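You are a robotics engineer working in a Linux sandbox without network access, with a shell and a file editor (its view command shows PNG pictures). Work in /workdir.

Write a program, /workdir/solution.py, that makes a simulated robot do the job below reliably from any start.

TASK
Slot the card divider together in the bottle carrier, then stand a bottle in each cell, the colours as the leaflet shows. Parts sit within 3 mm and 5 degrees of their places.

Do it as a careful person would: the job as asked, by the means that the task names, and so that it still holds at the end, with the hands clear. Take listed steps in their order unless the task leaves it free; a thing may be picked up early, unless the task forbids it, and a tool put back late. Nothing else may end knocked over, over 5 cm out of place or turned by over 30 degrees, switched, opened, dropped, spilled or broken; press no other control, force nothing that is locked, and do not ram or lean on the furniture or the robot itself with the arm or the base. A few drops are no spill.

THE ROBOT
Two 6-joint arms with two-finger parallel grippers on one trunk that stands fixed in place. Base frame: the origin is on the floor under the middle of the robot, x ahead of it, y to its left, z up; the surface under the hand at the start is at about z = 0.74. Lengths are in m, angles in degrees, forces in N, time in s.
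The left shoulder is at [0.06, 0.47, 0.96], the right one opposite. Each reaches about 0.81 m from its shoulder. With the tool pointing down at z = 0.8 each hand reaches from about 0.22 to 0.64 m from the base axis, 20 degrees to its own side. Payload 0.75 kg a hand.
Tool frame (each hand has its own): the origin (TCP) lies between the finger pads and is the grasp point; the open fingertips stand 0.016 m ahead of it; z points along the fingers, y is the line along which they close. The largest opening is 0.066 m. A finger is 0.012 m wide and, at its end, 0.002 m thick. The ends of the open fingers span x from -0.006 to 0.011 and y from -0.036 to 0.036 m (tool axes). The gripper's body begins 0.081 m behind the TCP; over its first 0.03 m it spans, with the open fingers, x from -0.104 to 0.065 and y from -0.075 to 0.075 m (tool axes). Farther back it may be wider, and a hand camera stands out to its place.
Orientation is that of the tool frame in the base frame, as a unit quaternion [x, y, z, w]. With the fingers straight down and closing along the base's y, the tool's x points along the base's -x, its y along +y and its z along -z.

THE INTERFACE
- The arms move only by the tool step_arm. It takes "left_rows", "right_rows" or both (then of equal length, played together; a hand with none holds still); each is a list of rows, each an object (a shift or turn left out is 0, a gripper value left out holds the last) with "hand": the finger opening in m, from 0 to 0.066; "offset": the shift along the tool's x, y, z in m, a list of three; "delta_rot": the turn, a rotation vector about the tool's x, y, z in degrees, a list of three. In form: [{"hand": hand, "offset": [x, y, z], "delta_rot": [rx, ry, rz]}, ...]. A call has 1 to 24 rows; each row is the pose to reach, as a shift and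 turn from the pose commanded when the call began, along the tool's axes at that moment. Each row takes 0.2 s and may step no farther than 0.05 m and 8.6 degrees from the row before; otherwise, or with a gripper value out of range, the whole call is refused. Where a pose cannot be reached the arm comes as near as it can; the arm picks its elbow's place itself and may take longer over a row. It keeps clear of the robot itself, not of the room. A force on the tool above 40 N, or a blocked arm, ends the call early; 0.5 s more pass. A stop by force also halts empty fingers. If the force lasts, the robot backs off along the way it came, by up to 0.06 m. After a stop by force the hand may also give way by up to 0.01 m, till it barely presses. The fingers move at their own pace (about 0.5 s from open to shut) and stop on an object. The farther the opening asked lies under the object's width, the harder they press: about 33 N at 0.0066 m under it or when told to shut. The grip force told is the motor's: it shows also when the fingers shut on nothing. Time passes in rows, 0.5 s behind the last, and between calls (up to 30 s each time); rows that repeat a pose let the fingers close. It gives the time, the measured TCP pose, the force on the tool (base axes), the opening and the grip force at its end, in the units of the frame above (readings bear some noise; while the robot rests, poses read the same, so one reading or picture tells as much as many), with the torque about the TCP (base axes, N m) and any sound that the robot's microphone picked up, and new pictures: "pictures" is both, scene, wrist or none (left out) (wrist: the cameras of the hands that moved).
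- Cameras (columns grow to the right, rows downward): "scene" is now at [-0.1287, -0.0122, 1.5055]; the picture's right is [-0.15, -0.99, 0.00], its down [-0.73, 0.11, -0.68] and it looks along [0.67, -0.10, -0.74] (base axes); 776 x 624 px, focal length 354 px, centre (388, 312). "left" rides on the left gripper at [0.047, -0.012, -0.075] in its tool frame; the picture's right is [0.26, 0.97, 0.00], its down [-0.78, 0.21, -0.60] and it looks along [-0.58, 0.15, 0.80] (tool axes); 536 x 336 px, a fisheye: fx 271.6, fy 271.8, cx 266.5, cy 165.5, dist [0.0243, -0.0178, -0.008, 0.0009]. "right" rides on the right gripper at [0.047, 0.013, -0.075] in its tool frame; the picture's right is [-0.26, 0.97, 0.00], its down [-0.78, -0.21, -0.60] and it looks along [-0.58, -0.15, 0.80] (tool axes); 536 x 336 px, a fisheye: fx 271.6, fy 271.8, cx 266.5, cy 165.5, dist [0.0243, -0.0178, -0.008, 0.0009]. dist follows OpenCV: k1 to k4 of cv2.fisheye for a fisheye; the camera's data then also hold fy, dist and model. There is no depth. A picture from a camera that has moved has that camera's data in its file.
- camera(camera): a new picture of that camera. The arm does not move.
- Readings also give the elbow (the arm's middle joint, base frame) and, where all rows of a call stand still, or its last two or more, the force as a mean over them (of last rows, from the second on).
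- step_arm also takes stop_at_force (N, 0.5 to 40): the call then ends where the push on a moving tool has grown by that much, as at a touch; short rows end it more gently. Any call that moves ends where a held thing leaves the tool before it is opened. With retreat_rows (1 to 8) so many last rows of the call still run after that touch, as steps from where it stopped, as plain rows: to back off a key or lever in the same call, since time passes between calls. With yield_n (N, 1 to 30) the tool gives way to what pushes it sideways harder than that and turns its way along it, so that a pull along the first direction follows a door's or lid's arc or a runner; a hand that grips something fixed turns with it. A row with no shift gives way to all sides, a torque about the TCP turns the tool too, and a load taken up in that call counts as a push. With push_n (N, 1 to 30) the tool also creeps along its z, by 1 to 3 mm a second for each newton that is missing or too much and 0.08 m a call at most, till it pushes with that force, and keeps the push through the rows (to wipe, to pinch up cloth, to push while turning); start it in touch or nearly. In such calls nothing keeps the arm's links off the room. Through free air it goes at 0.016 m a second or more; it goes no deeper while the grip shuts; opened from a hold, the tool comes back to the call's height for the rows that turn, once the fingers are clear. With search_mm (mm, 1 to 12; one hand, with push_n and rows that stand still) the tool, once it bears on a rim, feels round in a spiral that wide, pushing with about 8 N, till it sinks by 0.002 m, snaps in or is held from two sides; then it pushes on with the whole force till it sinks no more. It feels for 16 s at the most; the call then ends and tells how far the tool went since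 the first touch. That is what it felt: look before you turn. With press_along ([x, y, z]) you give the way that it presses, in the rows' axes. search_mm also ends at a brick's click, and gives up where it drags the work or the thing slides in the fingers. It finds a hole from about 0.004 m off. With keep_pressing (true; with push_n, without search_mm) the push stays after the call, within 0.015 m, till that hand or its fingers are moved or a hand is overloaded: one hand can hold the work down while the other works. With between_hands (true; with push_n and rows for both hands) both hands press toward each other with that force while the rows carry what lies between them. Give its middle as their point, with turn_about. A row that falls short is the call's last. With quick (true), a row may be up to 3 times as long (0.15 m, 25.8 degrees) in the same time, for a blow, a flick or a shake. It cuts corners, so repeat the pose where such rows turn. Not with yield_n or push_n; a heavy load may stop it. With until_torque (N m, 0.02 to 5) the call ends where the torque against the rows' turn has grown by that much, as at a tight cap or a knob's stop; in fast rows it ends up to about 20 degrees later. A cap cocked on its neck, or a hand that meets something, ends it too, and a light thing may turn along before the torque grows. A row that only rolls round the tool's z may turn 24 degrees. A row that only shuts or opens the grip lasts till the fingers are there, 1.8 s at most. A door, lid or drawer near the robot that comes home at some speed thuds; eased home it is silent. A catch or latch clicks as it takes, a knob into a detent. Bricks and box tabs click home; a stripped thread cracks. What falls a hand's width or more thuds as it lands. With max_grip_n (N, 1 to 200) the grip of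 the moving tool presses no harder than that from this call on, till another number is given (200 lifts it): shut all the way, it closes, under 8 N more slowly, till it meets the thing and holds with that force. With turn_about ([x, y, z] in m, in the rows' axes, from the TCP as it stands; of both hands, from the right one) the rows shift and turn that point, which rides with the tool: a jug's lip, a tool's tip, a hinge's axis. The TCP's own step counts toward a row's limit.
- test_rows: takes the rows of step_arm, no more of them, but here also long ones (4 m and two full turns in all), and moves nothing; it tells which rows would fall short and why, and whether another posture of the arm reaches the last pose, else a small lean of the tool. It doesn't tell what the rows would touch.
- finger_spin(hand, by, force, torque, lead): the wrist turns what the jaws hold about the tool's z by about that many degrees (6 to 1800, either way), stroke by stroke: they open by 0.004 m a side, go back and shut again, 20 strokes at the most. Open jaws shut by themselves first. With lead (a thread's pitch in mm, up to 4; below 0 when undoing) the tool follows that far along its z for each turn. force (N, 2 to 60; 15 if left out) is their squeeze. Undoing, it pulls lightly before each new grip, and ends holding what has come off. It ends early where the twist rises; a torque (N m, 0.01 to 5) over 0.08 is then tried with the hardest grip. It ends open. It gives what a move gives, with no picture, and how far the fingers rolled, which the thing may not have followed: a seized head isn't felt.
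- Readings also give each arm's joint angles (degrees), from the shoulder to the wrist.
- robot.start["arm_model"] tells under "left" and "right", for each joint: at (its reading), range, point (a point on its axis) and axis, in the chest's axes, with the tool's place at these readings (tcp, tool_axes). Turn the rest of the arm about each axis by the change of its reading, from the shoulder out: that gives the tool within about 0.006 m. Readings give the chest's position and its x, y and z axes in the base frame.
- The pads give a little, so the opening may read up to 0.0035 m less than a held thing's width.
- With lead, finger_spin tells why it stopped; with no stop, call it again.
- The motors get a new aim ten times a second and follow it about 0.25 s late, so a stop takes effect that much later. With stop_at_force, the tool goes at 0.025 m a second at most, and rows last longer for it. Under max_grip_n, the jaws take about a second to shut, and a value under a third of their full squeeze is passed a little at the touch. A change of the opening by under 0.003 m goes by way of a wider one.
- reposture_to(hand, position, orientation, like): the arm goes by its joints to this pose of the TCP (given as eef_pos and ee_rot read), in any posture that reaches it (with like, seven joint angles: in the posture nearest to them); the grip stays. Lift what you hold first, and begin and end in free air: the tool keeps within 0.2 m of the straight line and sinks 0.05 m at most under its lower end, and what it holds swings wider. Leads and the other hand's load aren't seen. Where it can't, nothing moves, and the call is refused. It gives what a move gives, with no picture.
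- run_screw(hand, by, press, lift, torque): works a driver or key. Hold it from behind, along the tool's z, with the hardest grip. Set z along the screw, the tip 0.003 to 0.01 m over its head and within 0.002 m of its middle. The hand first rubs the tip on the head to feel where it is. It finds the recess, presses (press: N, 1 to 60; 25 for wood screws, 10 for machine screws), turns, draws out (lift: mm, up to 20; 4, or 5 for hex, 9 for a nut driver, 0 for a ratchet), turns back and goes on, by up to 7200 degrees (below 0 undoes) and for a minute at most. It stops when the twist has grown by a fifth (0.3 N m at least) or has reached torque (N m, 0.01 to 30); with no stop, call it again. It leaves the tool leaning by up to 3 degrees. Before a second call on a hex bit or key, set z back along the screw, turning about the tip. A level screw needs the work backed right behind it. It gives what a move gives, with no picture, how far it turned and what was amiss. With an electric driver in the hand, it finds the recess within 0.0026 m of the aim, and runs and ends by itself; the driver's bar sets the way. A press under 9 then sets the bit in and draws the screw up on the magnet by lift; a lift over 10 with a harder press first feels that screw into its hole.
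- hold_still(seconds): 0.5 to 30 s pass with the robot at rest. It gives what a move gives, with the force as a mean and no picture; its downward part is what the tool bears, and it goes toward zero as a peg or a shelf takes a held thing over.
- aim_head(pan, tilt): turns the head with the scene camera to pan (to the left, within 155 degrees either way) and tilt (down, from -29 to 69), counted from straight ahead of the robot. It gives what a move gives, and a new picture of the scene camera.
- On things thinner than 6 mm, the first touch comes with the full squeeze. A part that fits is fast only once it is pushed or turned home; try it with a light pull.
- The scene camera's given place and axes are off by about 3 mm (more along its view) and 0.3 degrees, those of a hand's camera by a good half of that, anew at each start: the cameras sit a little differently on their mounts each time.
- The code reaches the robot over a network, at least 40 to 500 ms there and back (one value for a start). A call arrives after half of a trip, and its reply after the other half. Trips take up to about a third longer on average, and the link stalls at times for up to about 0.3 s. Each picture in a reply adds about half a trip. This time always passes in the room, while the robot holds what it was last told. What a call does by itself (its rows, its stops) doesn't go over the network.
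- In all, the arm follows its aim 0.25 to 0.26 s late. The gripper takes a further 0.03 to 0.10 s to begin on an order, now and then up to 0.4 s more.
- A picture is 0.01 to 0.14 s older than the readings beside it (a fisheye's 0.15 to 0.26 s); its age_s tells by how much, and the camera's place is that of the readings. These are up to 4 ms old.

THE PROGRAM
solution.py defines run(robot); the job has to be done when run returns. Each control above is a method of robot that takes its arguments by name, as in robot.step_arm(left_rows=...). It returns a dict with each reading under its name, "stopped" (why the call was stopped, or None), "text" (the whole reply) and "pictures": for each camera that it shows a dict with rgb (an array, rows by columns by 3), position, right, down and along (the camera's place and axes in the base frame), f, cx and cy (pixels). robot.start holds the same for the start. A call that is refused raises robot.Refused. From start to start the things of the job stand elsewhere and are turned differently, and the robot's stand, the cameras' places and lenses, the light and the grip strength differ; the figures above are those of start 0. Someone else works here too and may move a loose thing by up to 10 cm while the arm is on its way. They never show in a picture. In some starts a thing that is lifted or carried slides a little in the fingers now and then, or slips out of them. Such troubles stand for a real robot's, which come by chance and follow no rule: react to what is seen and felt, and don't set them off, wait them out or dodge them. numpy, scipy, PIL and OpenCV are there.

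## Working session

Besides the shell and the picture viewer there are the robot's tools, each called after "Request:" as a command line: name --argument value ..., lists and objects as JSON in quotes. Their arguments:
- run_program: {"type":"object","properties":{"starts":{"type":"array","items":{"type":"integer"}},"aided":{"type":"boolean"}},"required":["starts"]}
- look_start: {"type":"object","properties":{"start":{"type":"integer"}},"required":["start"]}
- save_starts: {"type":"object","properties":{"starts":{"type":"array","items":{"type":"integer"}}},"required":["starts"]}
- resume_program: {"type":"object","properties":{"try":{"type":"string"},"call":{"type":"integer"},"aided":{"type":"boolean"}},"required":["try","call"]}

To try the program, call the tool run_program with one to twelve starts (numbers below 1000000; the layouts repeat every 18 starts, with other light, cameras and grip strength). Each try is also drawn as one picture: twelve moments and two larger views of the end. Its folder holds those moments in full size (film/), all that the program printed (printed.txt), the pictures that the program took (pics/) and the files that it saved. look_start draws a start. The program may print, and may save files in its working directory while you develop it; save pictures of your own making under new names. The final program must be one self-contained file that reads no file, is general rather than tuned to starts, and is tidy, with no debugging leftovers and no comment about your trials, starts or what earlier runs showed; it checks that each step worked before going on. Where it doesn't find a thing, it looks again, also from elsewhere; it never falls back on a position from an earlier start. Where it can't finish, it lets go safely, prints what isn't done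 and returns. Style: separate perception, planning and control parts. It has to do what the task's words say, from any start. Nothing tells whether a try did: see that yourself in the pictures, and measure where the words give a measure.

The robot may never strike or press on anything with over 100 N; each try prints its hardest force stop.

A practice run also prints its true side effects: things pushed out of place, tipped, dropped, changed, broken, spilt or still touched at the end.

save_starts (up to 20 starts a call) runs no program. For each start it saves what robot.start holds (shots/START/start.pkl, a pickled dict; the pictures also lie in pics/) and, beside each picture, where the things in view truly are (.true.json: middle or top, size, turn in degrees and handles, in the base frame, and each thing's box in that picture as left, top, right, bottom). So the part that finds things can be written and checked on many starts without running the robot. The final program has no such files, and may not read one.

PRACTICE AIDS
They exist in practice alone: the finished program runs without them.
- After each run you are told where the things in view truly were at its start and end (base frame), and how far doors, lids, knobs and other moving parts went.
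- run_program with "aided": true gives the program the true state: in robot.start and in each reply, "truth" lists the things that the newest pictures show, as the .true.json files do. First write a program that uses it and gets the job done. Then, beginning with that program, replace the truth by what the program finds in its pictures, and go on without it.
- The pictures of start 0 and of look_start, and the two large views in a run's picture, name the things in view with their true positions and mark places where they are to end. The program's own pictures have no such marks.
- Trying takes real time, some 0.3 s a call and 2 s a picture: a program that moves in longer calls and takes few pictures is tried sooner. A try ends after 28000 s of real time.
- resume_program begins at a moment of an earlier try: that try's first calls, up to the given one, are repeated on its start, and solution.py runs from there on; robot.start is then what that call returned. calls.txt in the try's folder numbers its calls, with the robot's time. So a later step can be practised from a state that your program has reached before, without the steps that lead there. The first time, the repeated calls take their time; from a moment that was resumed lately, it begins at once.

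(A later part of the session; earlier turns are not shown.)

```bash
cd /workdir && cat src/f_arm.py src/g_skills.py
```

```text
# ======================================================================================================================
# Control: moving an arm
# ======================================================================================================================

RUN_UP = 9 * MM
# The share of a miss that the next try allows for; the rest is scatter.
LEARNING = 0.35


class Trouble(Exception):
    """A step did not work."""


class NotSeen(Trouble):
    """A picture does not show a thing where it was thought to be."""


class Arm:
    """Drives one arm along joint paths, leading each joint by its sag and by the friction in its way of travel."""

    SAG = np.array([0, 0.165, 0.18, 0.55, 0.55, 0]) * DEG
    FRICTION = np.array([0.27, 0.18, 0.40, 0.14, 0.11, 0.28]) * DEG
    FRICTION_PER_LOAD = np.array([0, 0.077, 0, 0.15, 0, 0]) * DEG
    REVERSAL = np.array([0.05, 0.1, 0.12, 0.15, 0.15, 0.2]) * DEG
    LEAST_ELBOW = 17 * DEG

    def __init__(self, robot, side):
        self.robot, self.side = robot, side
        self.chain = Chain(side, robot.start)
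        self.load = self.in_hand = None
        self.note(robot.start)
        self.calibration = Calibration(self.chain, self.q, robot.start["pictures"][side])
        self.command = self.resting_command()

    def note(self, reply):
        self.q = self.chain.joints_from(reply)
        self.opening = reply[self.side + "_gripper_width"]
        if self.load:
            self.load.pose = self.pose @ self.in_hand

    @property
    def pose(self):
        return self.chain.true_pose(self.q)

    def tool_balls(self):
        balls = hand_balls(self.opening)
        return np.r_[balls, load_balls(self.load.kind, self.in_hand)] if self.load else balls

    def balls(self):
        return arm_balls(self.chain, self.q, hand_balls(self.opening))

    def trail(self, q, way):
        """How far the joints come to rest from their command after travelling this way."""
        torque = self.chain.gravity(q, BOTTLE_WEIGHT if self.load and self.load.kind == "bottle" else 0.0)
        return self.SAG * torque - way * (self.FRICTION + self.FRICTION_PER_LOAD * np.abs(torque))

    def resting_command(self):
        return self.q - self.trail(self.q, 0.0)

    def anchor(self):
        """In free air: command an absolute pose, so that later steps, which are relative, start from a known one."""
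        self.command = self.resting_command()
        T = self.chain.read_pose(self.command)
        like = np.insert(self.command * self.chain.signs / DEG, 2, 0.0)
        self.note(self.robot.reposture_to(hand=self.side, position=T[:3, 3].tolist(), like=like.tolist(),
                                          orientation=Rotation.from_matrix(T[:3, :3]).as_quat().tolist()))

    def send(self, commands, opening=None, **options):
        """Play joint commands as rows, as many calls as that takes."""
        commands = self.chain.divide([self.command, *commands], 0.045, 8 * DEG)
        for first in range(0, len(commands), 24):
            part = commands[first:first + 24]
            steps = inverse(self.chain.read_pose(self.command)) @ self.chain.read_pose(part)
            rows = [{"offset": T[:3, 3].round(6).tolist(),
                     "delta_rot": Rotation.from_matrix(T[:3, :3]).as_rotvec(degrees=True).round(4).tolist()}
                    for T in steps]
            if opening is not None:
                rows = [dict(row, hand=opening) for row in rows]
            reply = self.robot.step_arm(**{self.side + "_rows": rows}, **options)
            self.note(reply)
            self.command = part[-1]
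            if reply["stopped"] or "out of reach" in reply["text"]:
                self.command = self.resting_command()
                raise Trouble(f"the {self.side} arm stopped: {reply['stopped'] or 'out of reach'}")

    def follow(self, path, opening=None):
        """Move through the joint readings of the path, one row each."""
        if np.isnan(path).any():
            raise Trouble(f"the {self.side} arm does not reach")
        commands, way = [], np.zeros(6)
        for before, q in zip([self.q, *path], path):
            way = np.clip(way + (q - before) / self.REVERSAL, -1, 1)
            commands.append(q - self.trail(q, way))
        low = np.where(np.arange(6) == 2, self.LEAST_ELBOW, self.chain.low + 0.5 * DEG)
        self.send(np.clip(commands, low, self.chain.high - 0.5 * DEG), opening)

    def glide(self, *goals, step=0.012):
        """Move the tool in straight lines through true poses."""
        poses = [self.pose]
        for goal in goals:
            twist = twist_between(poses[-1], goal, goal[:3, 3])
            rows = int(max(np.linalg.norm(twist[:3]) / step, np.linalg.norm(twist[3:]) / (2 * DEG))) + 1
            poses.extend(line(poses[-1], goal, rows))
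        self.follow(self.chain.solve(np.array(poses[1:])))

    def settle(self, goal, point, tolerance, tries=4):
        """Come down to a pose, anew from just above till a point of the tool's frame is where it should be.
        Shorter corrections would get lost in the joints' friction."""
        aim = goal
        for _ in range(tries):
            run_up = [shifted(aim, RUN_UP * Z)] if self.pose[2, 3] < aim[2, 3] + RUN_UP else []
            self.glide(*run_up, aim, step=7 * MM)
            miss = carry(self.pose, point) - carry(goal, point)
            if np.linalg.norm(miss * [1, 1, 0.5]) < tolerance:
                break
            aim = shifted(aim, -LEARNING * miss.clip(-3 * MM, 3 * MM))

    def move_over(self, T, first, last, opening=None):
        """Move up or down between two heights above a pose, gently at both ends."""
        share = (1 - np.cos(np.linspace(0, np.pi, int(abs(last - first) / 0.018) + 3)[1:])) / 2
        self.follow(self.chain.solve(raised(self.chain, T, first + share * (last - first))[0]), opening)

    def rise(self, height):
        self.move_over(self.pose, 0.0, height)

    def grip(self, opening):
        self.send([self.resting_command()], opening)

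    def feels(self, thing):
        """Whether the shut fingers stand as far apart as the thing keeps them."""
        low, high = (0.011, 0.024) if thing.kind == "bottle" else (0.001, 0.008)
        return low < self.opening < high or (thing.fallen and 0.034 < self.opening < 0.05)

    def let_go(self, opening):
        self.load = None
        self.grip(opening)

    def load_play(self):
        """How the load may sit otherwise than thought: it can slide and swivel between the pads."""
        turn = [2, 3, 1] if self.load.fallen else [0.7, 1.8, 0.7] if self.load.kind == "bottle" else [0.5, 3, 0.5]
        return play_in(self.pose, [self.load], np.array([3, 1.2, 3]) * MM, np.array(turn) * DEG)


# ======================================================================================================================
# Control: both arms and the cameras
# ======================================================================================================================

class Rig:
    """Moves the arms among the things and past each other, and looks with the cameras."""

    def __init__(self, robot, table):
        self.robot, self.table = robot, table
        self.arms = [Arm(robot, side) for side in SIDES]
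        self.surveyed = False

    def arm_at(self, station):
        return next(arm for arm in self.arms if arm.chain is station.chain)

    def other(self, arm):
        return next(other for other in self.arms if other is not arm)

    def room(self, arm):
        """Till all parts are found, a bottle may stand anywhere."""
        level = TABLE if self.surveyed else TABLE + BOTTLE_HEIGHT
        return Room(self.table.things(arm.load), self.other(arm).balls(), level)

    def route(self, arm, goal):
        balls = arm.tool_balls() if arm.load else np.r_[arm.tool_balls(), hand_balls(WIDE_OPEN)]
        upright = bool(arm.load) and arm.load.kind == "bottle"
        path = plan_route(arm.chain, arm.q, goal, balls, self.room(arm), upright)
        return plan_route(arm.chain, arm.q, goal, balls, self.room(arm)) if path is None and upright else path

    def travel(self, arm, goal, right_of_way=True):
        """Bring the arm to a posture, an empty hand wide open; with right of way the other arm is parked if need be."""
        path = self.route(arm, goal)
        if path is None and right_of_way:
            self.park(self.other(arm))
            path = self.route(arm, goal)
        if path is None:
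            raise Trouble(f"the {arm.side} arm has no free way")
        arm.follow(path, None if arm.load else WIDE_OPEN)

    def park(self, arm, right_of_way=False):
        goal = parked(arm.chain, arm.q)
        if travel(arm.q, goal) > 5 * DEG:
            self.travel(arm, goal, right_of_way)

    def approach(self, station):
        """Clear the station of the other arm and go to its top."""
        arm = self.arm_at(station)
        other = self.other(arm)
        if not other.load and Room([], other.balls(), level=0).clearance(*station.swept(WIDE_OPEN)).min() < 0.025:
            self.park(other)
        self.travel(arm, station.joints[-1], not other.load)
        return arm

    def scene_view(self):
        picture = self.robot.camera(camera="scene")["pictures"]["scene"]
        centres, radii = joined([arm.balls() for arm in self.arms])
        return View(picture["rgb"], Lens(picture), frame_of(picture), self.table.things(), (centres, radii + 0.01))

    def hand_views(self, arms):
        reply = self.robot.hold_still(seconds=0.5)
        for arm in self.arms:
            arm.chain.slack = np.eye(4)
            arm.note(reply)
        return [View(self.robot.camera(camera=arm.side)["pictures"][arm.side]["rgb"], arm.calibration.lens,
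                     arm.calibration.camera_pose(arm.q, arm.chain.errors), self.table.things(),
                     self.other(arm).balls(), arm.opening) for arm in arms]

    def look(self, arms, things, plays=(), sought=()):
        """Take a picture with each arm's camera and bring the things, the loads and the arms into line with them."""
        views, holders = self.hand_views(arms), [arm for arm in arms if arm.load]
        expected = [view.pose for view in views]
        own = [arm.calibration.play(arm.q, [view, arm.load] if arm.load else [view]) for arm, view in zip(arms, views)]
        things, plays = [*(arm.load for arm in holders), *things], [*own, *plays, *(a.load_play() for a in holders)]
        others, carrier = self.table.things(), self.table.carrier
        if not locate(views, things, plays, others, sought):
            raise NotSeen("not seen where expected: " + " or ".join(thing.name for thing in sought))
        for arm, view, T, play in zip(arms, views, expected, own):
            if carrier in things and support([view], carrier, others) > 0.7:
                arm.calibration.learn(arm.q, T, view.pose, play)
            arm.calibration.pin(arm.q, view.pose)
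        for arm in holders:
            by_the_cap = arm.load.kind == "bottle" and not arm.load.fallen
            if by_the_cap and len(views) > 1 and arm.load.pose[2, 3] > TABLE + STRIP_HEIGHT:
                find_swing(views, arm.load, self.table.things(arm.load))
            arm.in_hand = inverse(arm.pose) @ arm.load.pose
        return views


# ======================================================================================================================
# Control: skills
# ======================================================================================================================

RIM = SIZE["carrier"][2] - FLOOR
END_PLAY = 0.5 * MM
HOVER = 1.5 * MM
HELD_UP = 3.6 * MM
# How high over its place a load is first looked at.
FIRST_LOOK = {"long": 0.073, "short": 0.104, "bottle": 0.125}


def shut_on(arm, thing, station):
    arm.grip(0.0)
    if not arm.feels(thing):
        arm.grip(station.opening)
        raise Trouble(f"the {arm.side} hand missed the {thing.name}")


def close_on(arm, thing, way, station):
    """From just above, shut the fingers on a thing; `way` turns its frame to that in which the grasp is given.
    Gives the tool's pose before they shut."""
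    grasp = station.grasp
    arm.settle(thing.pose @ way @ grasp, np.zeros(3), 1.8 * MM)
    unloaded = arm.pose
    shut_on(arm, thing, station)
    # The pads centre the thing and square it, so only its place in their plane is left over.
    offset = twist_between(inverse(grasp), inverse(arm.pose) @ thing.pose @ way, np.zeros(3))
    arm.load, arm.in_hand = thing, twisted(inverse(grasp), offset * [1, 0, 1, 0, 1, 0], np.zeros(3))
    return unloaded


def pinch_tab(arm, strip, way, station):
    """A lying strip is too wide for the hand: run one fingertip into a slot and pinch the tab beside it."""
    frame = strip.pose @ way
    down, inward = (OVER_CARD + 3 * MM) * Y, np.sign(STRIP_HEIGHT / 2 - station.grasp[2, 3]) * 0.018 * Z
    arm.settle(frame @ station.grasp, FINGERTIP, 0.8 * MM)
    arm.glide(*(frame @ shifted(station.grasp, shift) for shift in (down, down + inward)), step=3 * MM)
    shut_on(arm, strip, station)
    arm.load, arm.in_hand = strip, inverse(arm.pose) @ frame


def check_load(arm):
    if not arm.feels(arm.load):
        raise Trouble(f"the {arm.load.name} has left the {arm.side} hand")


def draw_out(arm, unloaded):
    """Pull a strip out of its stand. It would bind there if it pushed the fingers aside, so they hold against that."""
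    aim, counter = unloaded, unloaded @ inverse(arm.pose)
    for _ in range(3):
        aim = counter @ aim
        aim[2, 3] = unloaded[2, 3]
        arm.glide(aim, shifted(aim, RISES[1] * Z), step=5 * MM)
        if arm.pose[2, 3] > unloaded[2, 3] + SIZE["stand"][2] + 2 * MM:
            return
    raise Trouble(f"the {arm.load.name} binds in its stand")


def take(rig, thing, station):
    way = inverse(thing.pose) @ station.pose
    arm = rig.approach(station)
    rig.look([arm], [thing], [loose_play(thing, 5 * MM, 2 * DEG)], [thing])
    arm.move_over(thing.pose @ way @ station.grasp, RISES[-1], 0.035, station.opening)
    rig.look([arm], [thing], [loose_play(thing, 3 * MM, DEG)], [thing])
    unloaded = (pinch_tab if thing.fallen and thing.kind in STRIPS else close_on)(arm, thing, way, station)
    try:
        if thing.kind in STRIPS and not thing.fallen:
            draw_out(arm, unloaded)
        arm.rise(station.pose[2, 3] + RISES[-1] - thing.pose[2, 3])
    except Trouble:
        if thing.pose[2, 3] < station.pose[2, 3] + RISES[1]:
            arm.let_go(station.opening)
        raise
    check_load(arm)


def hand_over(rig, giving, taking):
    giver = rig.approach(giving)
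    giver.move_over(giving.pose @ giving.grasp, RISES[2], 0.0)
    taker, part, way = rig.approach(taking), giver.load, inverse(giving.pose) @ taking.pose
    check_load(giver)
    rig.look([taker, giver], [], [], [part])
    taker.move_over(part.pose @ way @ taking.grasp, RISES[2], RISES[1], taking.opening)
    close_on(taker, part, way, taking)
    back, up = (0.06, 0.0) if part.fallen else (0.04, 0.03)
    part.fallen = False
    giver.let_go(giving.opening)
    giver.glide(shifted(giver.pose @ pose(-back * Z), up * Z))
    check_load(taker)


def set_down(rig, station):
    arm = rig.approach(station)
    thing = arm.load
    arm.move_over(station.pose @ station.grasp, RISES[-1], RISES[1])
    check_load(arm)
    rig.look([arm], [], [], [thing])
    arm.glide(shifted(station.pose, 6 * MM * Z) @ inverse(arm.in_hand))
    arm.glide(shifted(station.pose, -2 * MM * Z) @ inverse(arm.in_hand), step=3 * MM)
    arm.let_go(station.opening)
    thing.pose = station.pose
    arm.rise(RISES[3])
    rig.look([arm], [thing], [sliding(thing, 3 * MM)], [thing])


def post_watcher(rig, arm, station):
    """Bring the free hand's camera to where it sees the load over its place; the arms that can look at it."""
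    watcher, table = rig.other(arm), rig.table
    hovering = replace(arm.load, pose=shifted(station.pose, max(FIRST_LOOK[arm.load.kind] - 0.025, 0.08) * Z))
    goal = plan_watch(watcher.calibration, watcher.q, hovering, table.carrier, table.things(arm.load),
                      station.swept(arm.opening))
    if goal is None or rig.route(watcher, goal) is None:
        return [arm]
    rig.travel(watcher, goal, right_of_way=False)
    return [arm, watcher]


class Insertion:
    """Brings a hand's load home in the carrier. Targets are poses of the load in the carrier's frame."""

    def __init__(self, rig, station, place):
        self.rig, self.table, self.station, self.place = rig, rig.table, station, place
        self.opening = station.opening
        self.home = inverse(rig.table.carrier.pose) @ station.pose
        self.arm = rig.approach(station)
        self.part = self.arm.load
        self.eyes = post_watcher(rig, self.arm, station)

    def tool_at(self, target):
        return self.table.in_carrier(target) @ inverse(self.arm.in_hand)

    def measure(self):
        check_load(self.arm)
        self.rig.look(self.eyes, self.table.landmarks, [self.table.carrier_play()], [self.table.carrier, self.part])

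    def miss(self, target):
        """How far the ends of the load's foot are from where the target has them, along the carrier's axes."""
        foot = np.outer([-0.5, 0.5], X * SIZE[self.part.kind][0])
        return carry(inverse(self.table.carrier.pose) @ self.part.pose, foot) - carry(target, foot)

    def align(self, target):
        """In free air: look, and bring the load to the target, till a look finds it nearly there."""
        for _ in range(4):
            self.measure()
            if np.abs(self.miss(target) * [1, 1, 0.2]).max() < 4 * MM:
                return
            self.arm.glide(self.tool_at(target))
        raise Trouble(f"the {self.part.name} does not come to rest over the {self.place.name}")

    def lower(self, start, *targets):
        """Go through the targets; where the load does not get there, go back to the start and try again."""
        allowance = np.zeros(3)
        for _ in range(4):
            self.arm.glide(*(self.tool_at(shifted(T, allowance)) for T in (start, *targets)), step=5 * MM)
            miss = self.miss(targets[-1])
            if max(np.abs(miss[:, :2]).max(), miss[:, 2].max()) < HELD_UP:
                return
            allowance[:2] -= LEARNING * miss[:, :2].mean(0).clip(-3 * MM, 3 * MM)
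        raise Trouble(f"the {self.part.name} is blocked on its way into the {self.place.name}")

    def descend(self, start, *stages):
        """Lower by stages, each of which ends shortly past an edge that the load may meet."""
        for stage in stages:
            self.lower(start, *stage)
            start = stage[-1]

    def above(self, height, aside=(0, 0)):
        return shifted(self.home, [*aside, height])

    def nosing(self, depth, gap, tail=10 * MM):
        """The strip with its far corner so deep under the rim and so far from the wall, its near one higher by tail."""
        length = SIZE[self.part.kind][0]
        corner = [length / 2 + END_PLAY - gap - max(depth, 0) * tail / length, 0, RIM - depth]
        return self.home @ pose(corner, rot(Y, np.arcsin(tail / length))) @ pose(-length / 2 * X)

    def slot_strip(self):
        """The far corner goes into its groove and up to the wall; then the near end has room to swing in."""
        poised = self.nosing(-5 * MM, 2.3 * MM)
        if self.part.kind == "short":
            over_slot = self.above(STRIP_HEIGHT + 6 * MM)
            self.align(over_slot)
            self.descend(over_slot, [self.above(STRIP_HEIGHT - 9 * MM)], [poised])
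            self.measure()
        else:
            self.align(poised)
        back = -END_PLAY * self.home[:2, 0]
        self.descend(poised, [self.nosing(3 * MM, 2.3 * MM), self.nosing(6 * MM, -1.3 * MM)],
                     [self.nosing(7 * MM, -1.5 * MM, 0.0)],
                     [self.nosing(14 * MM, -1.5 * MM, 0.0), self.above(0.025, back), self.above(HOVER, back)])

    def stand_bottle(self):
        """The foot passes the divider's top a little outward, and then the lower rim along the divider."""
        x, y = self.place.offset[:2, 3]
        outward = np.array([np.sign(x) * (abs(x) > PITCH), np.sign(y)]) * MM
        poised = self.above(STRIP_HEIGHT + 0.01, 3 * outward)
        self.align(poised)
        self.descend(poised, [self.above(STRIP_HEIGHT - 7 * MM, 3 * outward)],
                     [self.above(RIM + 8 * MM, -2.2 * outward), self.above(RIM - 7 * MM, -2.2 * outward)],
                     [self.above(HOVER + RUN_UP + 3 * MM)])

    def check_depth(self):
        self.measure()
        miss = self.miss(self.home)
        if np.abs(miss[:, :2]).max() > 7 * MM or miss[:, 2].max() > (0.022 if self.part.kind == "bottle" else 7 * MM):
            raise Trouble(f"the {self.part.name} has not gone home in the {self.place.name}")

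    def release(self):
        """Let go of the load, a bottle centred just over the floor, and see how it sits."""
        arm, part, table = self.arm, self.part, self.table
        if part.kind == "bottle":
            arm.settle(self.tool_at(self.above(HOVER)), carry(arm.in_hand, 0.02 * Z), 1.1 * MM, tries=6)
        arm.let_go(self.opening)
        part.pose = table.in_carrier(self.home)
        arm.rise(RISES[3])
        arm.grip(WIDE_OPEN)
        seat = (sliding(part, 2 * MM) if part.kind == "bottle"
                else play_in(part.pose, [part], np.array([1, 1, 2]) * MM, np.array([1, 1, 0.5]) * DEG))
        riding = sliding(table.carrier, 2 * MM, 0.7 * DEG, [*table.seated, part])
        self.rig.look(self.eyes, [part, *table.landmarks], [riding, seat], [table.carrier, part])

    def grip_again(self):
        self.arm.move_over(self.part.pose @ self.station.grasp, RISES[3], RISES[1], self.opening)
        close_on(self.arm, self.part, np.eye(4), self.station)
        if self.part.kind in STRIPS:
            self.lower(self.above(2 * HOVER), self.home)

    def carry_out(self):
        arm, part, table = self.arm, self.part, self.table
        arm.move_over(self.tool_at(self.home), RISES[-1], FIRST_LOOK[part.kind])
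        if part.kind == "bottle":
            self.stand_bottle()
        else:
            self.slot_strip()
        self.check_depth()
        self.release()
        for tolerance in np.array([1.8, 1.8, 2.0, 2.2, 2.5]) * MM:
            if not table.sits_right(part, self.place, tolerance):
                self.grip_again()
                self.release()
        if not table.sits_right(part, self.place):
            raise Trouble(f"the {part.name} does not sit right in the {self.place.name}")
        table.loose.remove(part)
        self.place.part = part
```

```bash
cd /workdir && cat src/b_shapes.py src/c_fit.py
```

```text
@dataclass(eq=False)
class Thing:
    """A part counts as fallen from when it is found lying till a hand has it by its top again."""
    kind: str
    pose: np.ndarray
    colour: str = ""
    fallen: bool = False

    @property
    def name(self):
        return f"{self.colour} {self.kind}{' strip' * (self.kind in STRIPS)}".strip()

    @property
    def top(self):
        return carry(self.pose, Z * SIZE[self.kind][2])

    @property
    def middle(self):
        return (self.pose[:3, 3] + self.top) / 2

    def solids(self):
        """Blocks that make up the thing: (pose of the middle, half sizes, rounding of the upright edges)."""
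        x, y, z = SIZE[self.kind] / 2
        if self.kind == "carrier":
            blocks = [([s * (x - WALL / 2), 0, z], [WALL / 2, y, z], 0) for s in (-1, 1)]
            blocks += [([0, s * (y - WALL / 2), z], [x, WALL / 2, z], 0) for s in (-1, 1)]
        elif self.kind == "bottle":
            blocks = [([0, 0, 0.05], [x, y, 0.05], x), ([0, 0, z], [CAP_RADIUS, CAP_RADIUS, z], CAP_RADIUS)]
        else:
            blocks = [([0, 0, z], [x, y, z], 0)]
        return [(self.pose @ pose(middle), np.array(half), rounding) for middle, half, rounding in blocks]


def mirrored(rows, axis):
    """The rows together with their mirror images."""
    rows = np.array(rows, float)
    return np.r_[rows, rows * np.where(np.arange(rows.shape[1]) == axis, -1, 1)]


# Balls (x, y, z, radius) in the tool frame that cover one shut finger and the rest of the hand.
FINGER_BALLS = mirrored([[3, 1, 12, 3.5], [5, 3, 3, 5], [8, 6, -8, 7], [11, 9, -20, 9], [14, 12, -34, 12],
                         [17, 15, -52, 16], [17, 20, -72, 18]], 0) * MM
HAND_BALLS = np.r_[mirrored(mirrored([[14, 20, -93, 22], [14, 57, -93, 22]], 0), 1),
                   [[-85, 0, -113, 30], [-45, 0, -105, 22], [52, 0, -88, 22], [0, 0, -130, 36], [0, 0, -165, 36]]] * MM


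def hand_balls(opening):
    return np.r_[mirrored(FINGER_BALLS + [0, opening / 2, 0, 0], 1), HAND_BALLS]


def load_balls(kind, in_hand):
    """Balls that cover a thing which has the given pose in the tool frame."""
    if kind == "bottle":
        centres, radius = np.outer([0.018, 0.04, 0.062, 0.084], Z), BOTTLE_RADIUS + 2 * MM
    else:
        length, radius = SIZE[kind][0], 0.012
        along = np.linspace(0.008 - length / 2, length / 2 - 0.008, round(length / 0.02))
        centres = [[x, 0, z] for x in along for z in (0.008, 0.04, 0.074)]
    return np.c_[carry(in_hand, centres), np.full(len(centres), radius)]


def arm_balls(chain, q, tool_balls):
    """Centres (for one posture or many) and radii of the tool's balls and of those along the arm's links."""
    elbow, wrist, R = chain.links(chain.true_joints(q))
    tcp = wrist + R[5][..., 2] * chain.HAND
    tool = tcp[..., None, :] + tool_balls[:, :3] @ np.swapaxes(R[5], -1, -2)
    share = np.linspace(0, 1, 7)[:-1, None]
    links = [a[..., None, :] + share * (b - a)[..., None, :] for a, b in ((wrist, elbow), (elbow, chain.shoulder))]
    return np.concatenate([tool, *links], -2) + chain.errors[12:15], np.r_[tool_balls[:, 3], np.full(12, 0.042)]


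# ======================================================================================================================
# Perception: pictures and outlines
# ======================================================================================================================

COLOURS = ("clear", "green", "amber", "blue")
# Colour weights under which the inside of an outline reads higher than its outside.
TINTS = {"bright": (0.25, 0.25, 0.25), "dark": (-0.25, -0.25, -0.25), "brown": (0.8, 0.0, -0.8),
         "green": (-0.6, 1.0, -0.4), "amber": (0.9, -0.5, -0.4), "blue": (-0.5, -0.4, 0.9),
         "green cap": (-2.0, 1.8, 0.2), "amber cap": (1.8, -3.0, 1.2), "blue cap": (-0.7, -0.9, 1.6)}
# Clear glass has no tint, but the thick foot of a bottle shows as a dark line.
CHANNELS = [*TINTS, "dark line"]
CONTRAST = 0.07
EDGE_NOISE = 1.5
LEAST_SUPPORT = 0.5
WORK_AREA = np.array([[0.16, -0.72], [0.84, 0.6]])
# The leaflet leans back, and its view of the filled carrier from above is at its lower right.
LEAFLET_LEAN, PLAN_MIDDLE, PLAN_PITCH = 30 * DEG, np.array([0.128, 0, 0.065]), 0.033
# Two convex pieces that cover one shut finger, in the tool frame.
FINGER_HULLS = [np.array(corners) * MM for corners in (
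    [[-4, 1, 18], [6, 0, 18], [-18, 4, -42], [18, 4, -50], [-22, 30, -46], [22, 26, -46]],
    [[-19, 4, -38], [-22, 7, -78], [-20, 36, -50], [27, 10, -48], [23, 28, -50], [27, 6, -58], [31, 26, -58],
     [30, 7, -82], [14, 28, -76]])]


def frame_of(picture):
    u, _, v = np.linalg.svd(np.c_[picture["right"], picture["down"], picture["along"]])
    return pose(picture["position"], u @ v)


class Lens:
    """Projection of one camera; a hand's camera also knows its mount, and so what the fingers hide."""

    def __init__(self, picture, mount=None):
        self.shape = picture["rgb"].shape[:2]
        self.focal = np.array([picture["f"], picture.get("fy", picture["f"])])
        self.centre = np.array([picture["cx"], picture["cy"]])
        self.fisheye = picture.get("dist")
        self.mount = mount
        self.masks = {}

    def project(self, points):
        """Pixels of points given in the camera's frame."""
        radius = np.linalg.norm(points[..., :2], axis=-1, keepdims=True) + 1e-12
        angle = np.minimum(np.arctan2(radius, points[..., 2:]), 1.4)
        if self.fisheye is None:
            out = np.tan(angle)
        else:
            out = angle * np.polyval(np.r_[self.fisheye[::-1], 1], angle ** 2)
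        return self.centre + self.focal * points[..., :2] * out / radius

    def mask(self, opening):
        """The pixels that show the room."""
        key = round(opening / MM)
        if key not in self.masks:
            mask = np.ones(self.shape, np.uint8)
            if self.mount is not None:
                pixels = np.moveaxis(np.indices(self.shape)[::-1], 0, -1)
                mask[np.linalg.norm((pixels - self.centre) / self.focal, axis=-1) > 1.03] = 0
                for corners, side in itertools.product(FINGER_HULLS, (-1, 1)):
                    corners = carry(inverse(self.mount), (corners + Y * opening / 2) * [1, side, 1])
                    points = np.linspace(corners[:, None], corners[None], 8).reshape(-1, 3)
                    cv2.fillConvexPoly(mask, cv2.convexHull(self.project(points).astype(np.int32)), 0)
            self.masks[key] = cv2.erode(mask, np.ones((9, 9)), borderValue=0).astype(bool)
        return self.masks[key]

    def shows(self, pixels, opening):
        return at_pixels(self.mask(opening), pixels)


def at_pixels(image, pixels):
    """Values of the nearest pixels; the picture's border stands for all that lies beyond it."""
    columns = np.clip(pixels[..., 0] + 0.5, 0, image.shape[1] - 1).astype(np.intp)
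    return image[np.clip(pixels[..., 1] + 0.5, 0, image.shape[0] - 1).astype(np.intp), columns]


def hidden(eye, points, things, balls=None):
    """Which points are hidden from the eye by the things or the balls."""
    rays = points - eye
    blocked = np.zeros(len(points), bool)
    for T, half, _ in (solid for thing in things for solid in thing.solids()):
        origin, way = (eye - T[:3, 3]) @ T[:3, :3], rays @ T[:3, :3] + 1e-12
        near, far = ((s * np.sign(way) * half - origin) / way for s in (-1, 1))
        blocked |= (near.max(1) < np.minimum(far.min(1), 0.99)) & (far.min(1) > 0)
    if balls is not None:
        centres, length = balls[0] - eye, np.linalg.norm(rays, axis=1, keepdims=True)
        along = unit(rays) @ centres.T
        miss = (centres ** 2).sum(1) - along ** 2
        blocked |= ((along > 0) & (along < length) & (miss < balls[1] ** 2)).any(1)
    return blocked


class View:
    """A picture with its camera's pose, the balls of the arms in it, and colours relative to the table's."""

    def __init__(self, rgb, lens, camera_pose, things, balls, opening=0.0):
        self.lens, self.pose, self.balls, self.opening = lens, camera_pose, balls, opening
        # What is nearly white in the picture may be far brighter; where all is white, no edge can be seen.
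        whiteness = np.maximum(rgb.min(2, keepdims=True) - 235.0, 0)
        self.glare = cv2.erode(np.uint8(whiteness > 8), np.ones((3, 3))).astype(bool)
        rgb = rgb + 1.5 * whiteness
        spots = np.mgrid[0.2:0.8:0.01, -0.6:0.6:0.01, TABLE:TABLE + 1].reshape(3, -1).T
        pixels = self.project(spots[self.sees(spots, things)])
        table = np.median(at_pixels(rgb, pixels) if len(pixels) else rgb.reshape(-1, 3), axis=0)
        self.colours = cv2.GaussianBlur((rgb / np.maximum(table, 10)).astype(np.float32), (0, 0), 0.6)
        lines = cv2.morphologyEx(np.log(self.colours.mean(2) + 0.12), cv2.MORPH_BLACKHAT,
                                 cv2.getStructuringElement(cv2.MORPH_ELLIPSE, (7, 7)))
        self.channels = np.array([*(self.colours @ np.float32(tint) for tint in TINTS.values()), 0.7 * lines])

    @property
    def eye(self):
        return self.pose[:3, 3]

    def project(self, points):
        return self.lens.project((points - self.eye) @ self.pose[:3, :3])

    def sees(self, points, others):
        seen = self.lens.shows(self.project(points), self.opening)
        seen[seen] = ~hidden(self.eye, points[seen], others, self.balls)
        return seen


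def rectangle(x, y, z):
    return np.array([[x, y, z], [-x, y, z], [-x, -y, z], [x, -y, z]])


def ring(radius, z):
    return rot(Z, np.arange(48) * np.pi / 24) @ [radius, 0, z]


BOTTLE_BODY = np.concatenate([ring(radius, height) for radius, height in BOTTLE_PROFILE])


def patches(thing):
    """Convex patches of the thing, the top one first: corners in its own frame, tint, and the heights between which
    their outline counts."""
    x, y, z = SIZE[thing.kind] * [0.5, 0.5, 1]
    block, anywhere = np.r_[rectangle(x, y, z), rectangle(x, y, 0)], (-np.inf, np.inf)
    if thing.kind == "mat":
        return [(block, "dark", anywhere)]
    if thing.kind == "leaflet":
        plan = PLAN_MIDDLE + rectangle(0.068, 0.035, 0)[:, [0, 2, 1]]
        return [(block, "bright", anywhere), (plan, "dark", anywhere)]
    if thing.kind == "carrier":
        return [(rectangle(x, y, z), "bright", anywhere), (rectangle(x - WALL, y - WALL, z), "dark", anywhere)]
    lying = lean(thing.pose) > 35 * DEG
    if thing.kind in STRIPS and lying:
        slot = rectangle(SLOT_WIDTH / 2, z / 4, 0)[:, [0, 2, 1]]
        return [(block, "brown", anywhere), *((middle + slot, "dark", anywhere) for middle in SLOTS[thing.kind])]
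    if thing.kind in STRIPS:
        return [(rectangle(x, y, z), "bright", anywhere), (block, "brown", (-np.inf, z - MM))]
    clear, shoulder = thing.colour == "clear", BOTTLE_PROFILE[-2][1]
    cap, glass = ("bright", "dark line") if clear else (thing.colour + " cap", thing.colour)
    if lying:
        return [(np.r_[ring(CAP_RADIUS, z), ring(CAP_RADIUS, z - CAP_HEIGHT)], cap, (z - CAP_HEIGHT + MM, np.inf)),
                (BOTTLE_BODY, glass, (-np.inf, shoulder))]
    flanks = [] if clear else [(BOTTLE_BODY, glass, (6 * MM, shoulder))]
    return [(ring(CAP_RADIUS, z), cap, anywhere), *flanks, (BOTTLE_BODY, "dark line", (-np.inf, 5 * MM))]


def contour(corners, eye, spacing):
    """Points and tangents along the outline of the corners as the eye sees it, clockwise and an angle apart."""
    ahead = unit(unit(corners - eye).mean(0))
    right = unit(np.cross(ahead, X if abs(ahead[0]) < 0.8 else Y))
    local = (corners - eye) @ np.c_[right, np.cross(ahead, right), ahead]
    flat = local[:, :2] / np.maximum(local[:, 2:], 1e-3)
    loop = corners[cv2.convexHull(np.float32(flat * 1000), returnPoints=False).ravel()]
    sides = np.roll(loop, -1, 0) - loop
    ends = np.cumsum(np.linalg.norm(unit(loop + sides - eye) - unit(loop - eye), axis=1))
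    count = max(int(ends[-1] / spacing), 10)
    place = np.interp((np.arange(count) + 0.5) / count * ends[-1], np.r_[0, ends], np.arange(len(loop) + 1))
    side = np.minimum(place.astype(int), len(loop) - 1)
    return loop[side] + sides[side] * (place - side)[:, None], unit(sides[side])


class Outline:
    """The visible edge points of a thing in a view, and how they move with a twist of the thing about the pivot."""

    SPACING = 4.0

    def __init__(self, view, thing, others, pivot):
        self.view, self.thing = view, thing
        eye = carry(inverse(thing.pose), view.eye)
        parts = []
        for patch, (corners, tint, (low, high)) in enumerate(patches(thing)):
            points, tangents = contour(corners, eye, self.SPACING / view.lens.focal[0])
            labels = np.tile([min(patch, 1), CHANNELS.index(tint)], (len(points), 1))
            part = np.c_[carry(thing.pose, points), tangents @ thing.pose[:3, :3].T, labels]
            parts.append(part[(points[:, 2] > low) & (points[:, 2] < high)])
        # From above, a bottle hides its own foot.
        table = np.concatenate(parts[:-1] if thing.kind == "bottle" and unit(eye)[2] > 0.95 else parts)
        table = table[view.sees(table[:, :3], [other for other in others if other is not thing])]
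        table = table[~(at_pixels(view.glare, view.project(table[:, :3])) & (table[:, 7] <= CHANNELS.index("dark")))]
        points, tangents = table[:, :3], table[:, 3:6]
        self.patch, self.tint = table[:, 6:].T.astype(int)
        self.pixels = view.project(points)
        slope = np.stack([view.project(points + 1e-5 * axis) - self.pixels for axis in (X, Y, Z)], -1) / 1e-5
        self.normals = unit(np.einsum("nij,nj->ni", slope, tangents))[:, ::-1] * [1, -1]
        self.motion = np.concatenate([slope, np.cross((points - pivot)[:, None], slope)], -1)

    def edges(self, reach):
        """For each point the offset along its normal to the best edge within reach, and that edge's strength."""
        steps = np.arange(-2 * reach - 3, 2 * reach + 4) / 2
        pixels = self.pixels[:, None] + steps[:, None] * self.normals[:, None]
        where = [np.broadcast_to(self.tint[:, None], pixels.shape[:2]), pixels[..., 1], pixels[..., 0]]
        profile = map_coordinates(self.view.channels, where, order=1, mode="nearest")
        drop = (profile[:, :-4] - profile[:, 4:]) / CONTRAST
        before, here, after, steps = drop[:, :-2], drop[:, 1:-1], drop[:, 2:], steps[3:-3]
        strength = np.where((here >= before) & (here > after), np.maximum(here, 0), 0)
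        best = (np.arange(len(drop)), (np.tanh(strength / 2) / (1 + (steps / reach) ** 2)).argmax(1))
        between = (before - after)[best] / np.minimum((before - 2 * here + after)[best], -1e-6) / 4
        return steps[best[1]] + np.clip(between, -0.5, 0.5), np.clip(1.5 * strength[best] - 0.5, 0, 1)

    def match(self, twists, stride):
        """How much of the outline lies on edges after each of the twists, roughly."""
        image, part = self.view.channels, slice(None, None, stride)
        pixels = np.float32(self.pixels[part]) + np.tensordot(np.float32(twists), np.float32(self.motion[part]), (1, 2))
        levels = []
        for side in (-2, 2):
            spot = (pixels + np.float32(side * self.normals[part] + 0.5)).astype(np.int32)
            levels.append(image[self.tint[part], spot[..., 1].clip(0, image.shape[1] - 1),
                                spot[..., 0].clip(0, image.shape[2] - 1)])
        return np.tanh((levels[0] - levels[1]) / (3 * CONTRAST)).sum(1)

    def hits(self):
        """For each point, whether it lies on an edge."""
        offsets, strength = self.edges(2)
        return (np.abs(offsets) < 1.3) * strength


def coarse_search(outlines, motions):
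    """The values of unit normal unknowns that best lay the outlines on edges; motions map them to twists."""
    slopes = np.concatenate([outline.motion @ motion for outline, motion in zip(outlines, motions)])
    _, travel, axes = np.linalg.svd(slopes.reshape(-1, slopes.shape[-1]) / np.sqrt(len(slopes)), full_matrices=False)
    stride, random = len(slopes) // 140 + 1, np.random.default_rng(0)

    def merit(values):
        flat = values.reshape(-1, len(travel))
        match = sum(outline.match(flat @ motion.T, stride) for outline, motion in zip(outlines, motions))
        return (match - 0.5 * (flat ** 2).sum(1)).reshape(values.shape[:-1])

    count = int(np.clip(30 * np.prod(np.maximum(travel / 1.5, 1)), 200, 40000))
    values = 1.2 * random.normal(size=(count, len(travel)))
    values = values[np.argsort(-merit(values))[:8 + count // 800]]
    for pixels in (3, 3, 2, 2, 1, 1, 0.5):
        steps = random.normal(size=(len(values), 40, len(travel))) / np.sqrt(4 + 2 * (travel / pixels) ** 2) @ axes
        steps[:, 0] = 0
        merits = merit(values[:, None] + steps)
        values = values + steps[np.arange(len(values)), merits.argmax(1)]
    return values[merits.max(1).argmax()]


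@dataclass(eq=False)
class Play:
    """How some things or views may be off together: the columns of spread are twists about the pivot, one sigma each.

    A fit leaves here what the pictures told about them, as an information matrix over those columns.
    """
    members: list
    spread: np.ndarray
    pivot: np.ndarray
    information: np.ndarray = None


def play_in(frame, members, shift, turn):
    """Play along and about the axes of a frame."""
    sigma = np.r_[shift, turn]
    return Play(members, (np.kron(np.eye(2), frame[:3, :3]) * sigma)[:, sigma > 0], frame[:3, 3])


def sliding(thing, shift, turn=0.0, riders=()):
    """Play of a thing on the table."""
    return play_in(pose(thing.pose[:3, 3]), [thing, *riders], [shift, shift, 0], [0, 0, turn])


def fit(views, things, plays, others=()):
    """Move things and views within their play till the things' outlines lie on the pictures' edges."""
    pivot, hiders = things[0].top, list({*things, *others})
    ends = np.cumsum([play.spread.shape[1] for play in plays])
    columns = [slice(end - play.spread.shape[1], end) for play, end in zip(plays, ends)]
    motion = {node: np.zeros((6, ends[-1])) for node in [*views, *hiders, *(m for p in plays for m in p.members)]}
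    for play, span in zip(plays, columns):
        for member in play.members:
            motion[member][:, span] = repivot(play.pivot, pivot) @ play.spread
    pairs = [(view, thing, motion[thing] - motion[view]) for view in views for thing in things]
    pairs = [pair for pair in pairs if pair[2].any()]
    values = np.zeros(ends[-1])

    def advance(step):
        values[:] += step
        for play, span in zip(plays, columns):
            for member in play.members:
                member.pose = twisted(member.pose, play.spread @ step[span], play.pivot)

    for span in columns:
        own = [(Outline(view, thing, hiders, pivot), relative[:, span]) for view, thing, relative in pairs
               if relative[:, span].any() and not relative[:, span.stop:].any()]
        if sum(len(outline.pixels) for outline, _ in own) >= 10:
            advance(np.eye(len(values))[:, span] @ coarse_search(*zip(*own)))
    for reach in (5, 3, 2, 2):
        outlines = [Outline(view, thing, hiders, pivot) for view, thing, _ in pairs]
        rows = np.concatenate([np.einsum("ni,nij->nj", outline.normals, outline.motion) @ pair[2]
                               for outline, pair in zip(outlines, pairs)])
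        offsets, strength = np.concatenate([outline.edges(reach) for outline in outlines], axis=1)
        step = np.zeros(len(values))
        for _ in range(5):
            weights = strength / (1 + ((offsets - rows @ step) / (0.4 * reach)) ** 2) / EDGE_NOISE ** 2
            normal = rows.T @ (rows * weights[:, None]) + np.eye(len(values))
            step = np.linalg.solve(normal, rows.T @ (weights * offsets) - values)
        advance(step)
    for play, span in zip(plays, columns):
        play.information = inverse(inverse(normal)[span, span]) - np.eye(span.stop - span.start)


def support(views, thing, others=(), patch=None):
    """The share of the thing's visible outline that lies on edges; little that is visible counts against it."""
    outlines = [Outline(view, thing, others, thing.top) for view in views]
    hits = np.concatenate([outline.hits()[(outline.patch == patch) | (patch is None)] for outline in outlines])
    return hits.sum() / (len(hits) + 2)


def is_there(views, thing, others):
    """Whether the views show the thing where its pose says; of a bottle, the cap or the glass will do."""
    return any(support(views, thing, others, patch) > LEAST_SUPPORT
               for patch in ((0, 1) if thing.kind == "bottle" else (None,)))


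def locate(views, things, plays, others, sought):
    """Fit, if need be once more with wider play. Whether the sought things were found; if not, nothing is moved."""
    before = {member: member.pose for play in plays for member in play.members}
    for widening in (1, 3):
        for play in plays:
            play.spread = play.spread * widening
        fit(views, things, plays, others)
        if all(is_there(views, thing, others) for thing in sought):
            return True
        for member, T in before.items():
            member.pose = T
    return False


def find_swing(views, bottle, others):
    """If the glass of a held bottle is in sight but not where it is thought to be, try how far it has swung."""
    def glass_hits(thing):
        outlines = [Outline(view, thing, others, thing.top) for view in views]
        return np.concatenate([outline.hits()[outline.patch == 1] for outline in outlines])

    hits = glass_hits(bottle)
    if len(hits) < 6 or hits.mean() > 0.6:
        return
    best, start = 1.15 * hits.sum() + 1, replace(bottle)
    swings = np.mgrid[-20:21:4, -20:21:4, 0:1].reshape(3, -1).T * DEG
    for swing in swings[np.linalg.norm(swings, axis=1) < 21 * DEG]:
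        swung = replace(start, pose=twisted(start.pose, np.r_[0, 0, 0, swing], start.top))
        fit(views, [swung], [play_in(pose(swung.top), [swung], [0.7 * MM] * 3, np.array([1.3, 1.3, 0]) * DEG)], others)
        hits = glass_hits(swung)
        merit = hits.sum() - np.linalg.norm(swung.pose[:3, 2] - start.pose[:3, 2]) / (5 * DEG)
        if merit > best and hits.sum() > LEAST_SUPPORT * len(hits):
            best, bottle.pose = merit, swung.pose


class Calibration:
    """Learns an arm's errors from pictures in which its camera's pose was found."""

    SCATTER = np.diag(np.r_[[0.8 * MM] * 3, [0.15 * DEG] * 3] ** 2)

    def __init__(self, chain, q, picture):
        self.chain = chain
        self.given_mount = inverse(chain.read_pose(q)) @ frame_of(picture)
        self.lens = Lens(picture, self.given_mount)
        self.covariance = np.diag(chain.ERROR_SPREAD ** 2)
        self.sightings = []

    def mount(self, errors):
        return self.given_mount @ pose(errors[..., 15:18], Rotation.from_rotvec(errors[..., 18:21]).as_matrix())

    def camera_pose(self, q, errors):
        return self.chain.modelled_pose(q, errors) @ self.mount(errors)

    def slopes(self, q, pivot):
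        """The camera's pose, and its twist about the pivot for each error."""
        errors = self.chain.errors
        T = self.camera_pose(q, errors)
        D = self.camera_pose(q, errors + 1e-6 * np.eye(len(errors))) @ inverse(T) - np.eye(4)
        return T, np.c_[D[:, :3] @ np.r_[pivot, 1], D[:, 2, 1], D[:, 0, 2], D[:, 1, 0]].T / 1e-6

    def play(self, q, members):
        pivot = self.chain.true_pose(q)[:3, 3]
        slopes = self.slopes(q, pivot)[1]
        return Play(members, np.linalg.cholesky(slopes @ self.covariance @ slopes.T + self.SCATTER), pivot)

    def learn(self, q, expected, seen, play):
        """Add a sighting and estimate the errors anew from all of them."""
        unspread = inverse(play.spread)
        values = unspread @ twist_between(expected, seen, play.pivot)
        information = unspread.T @ play.information @ unspread
        damping = inverse(np.eye(6) + information @ self.SCATTER)
        self.sightings.append((q, seen, play.pivot, damping @ information, damping @ unspread.T @ values))
        for _ in range(2):
            normal = np.diag(self.chain.ERROR_SPREAD ** -2.0)
            pull = -normal @ self.chain.errors
            for joints, camera, pivot, weight, held_back in self.sightings:
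                T, slopes = self.slopes(joints, pivot)
                normal += slopes.T @ weight @ slopes
                pull += slopes.T @ (weight @ twist_between(T, camera, pivot) + held_back)
            self.covariance = inverse(normal)
            self.chain.errors += self.covariance @ pull
        self.lens.mount, self.lens.masks = self.mount(self.chain.errors), {}

    def pin(self, q, seen):
        """Make the arm's pose agree with where its camera was seen to be."""
        self.chain.slack = inverse(self.chain.modelled_pose(q, self.chain.errors)) @ seen @ inverse(
            self.mount(self.chain.errors))
```

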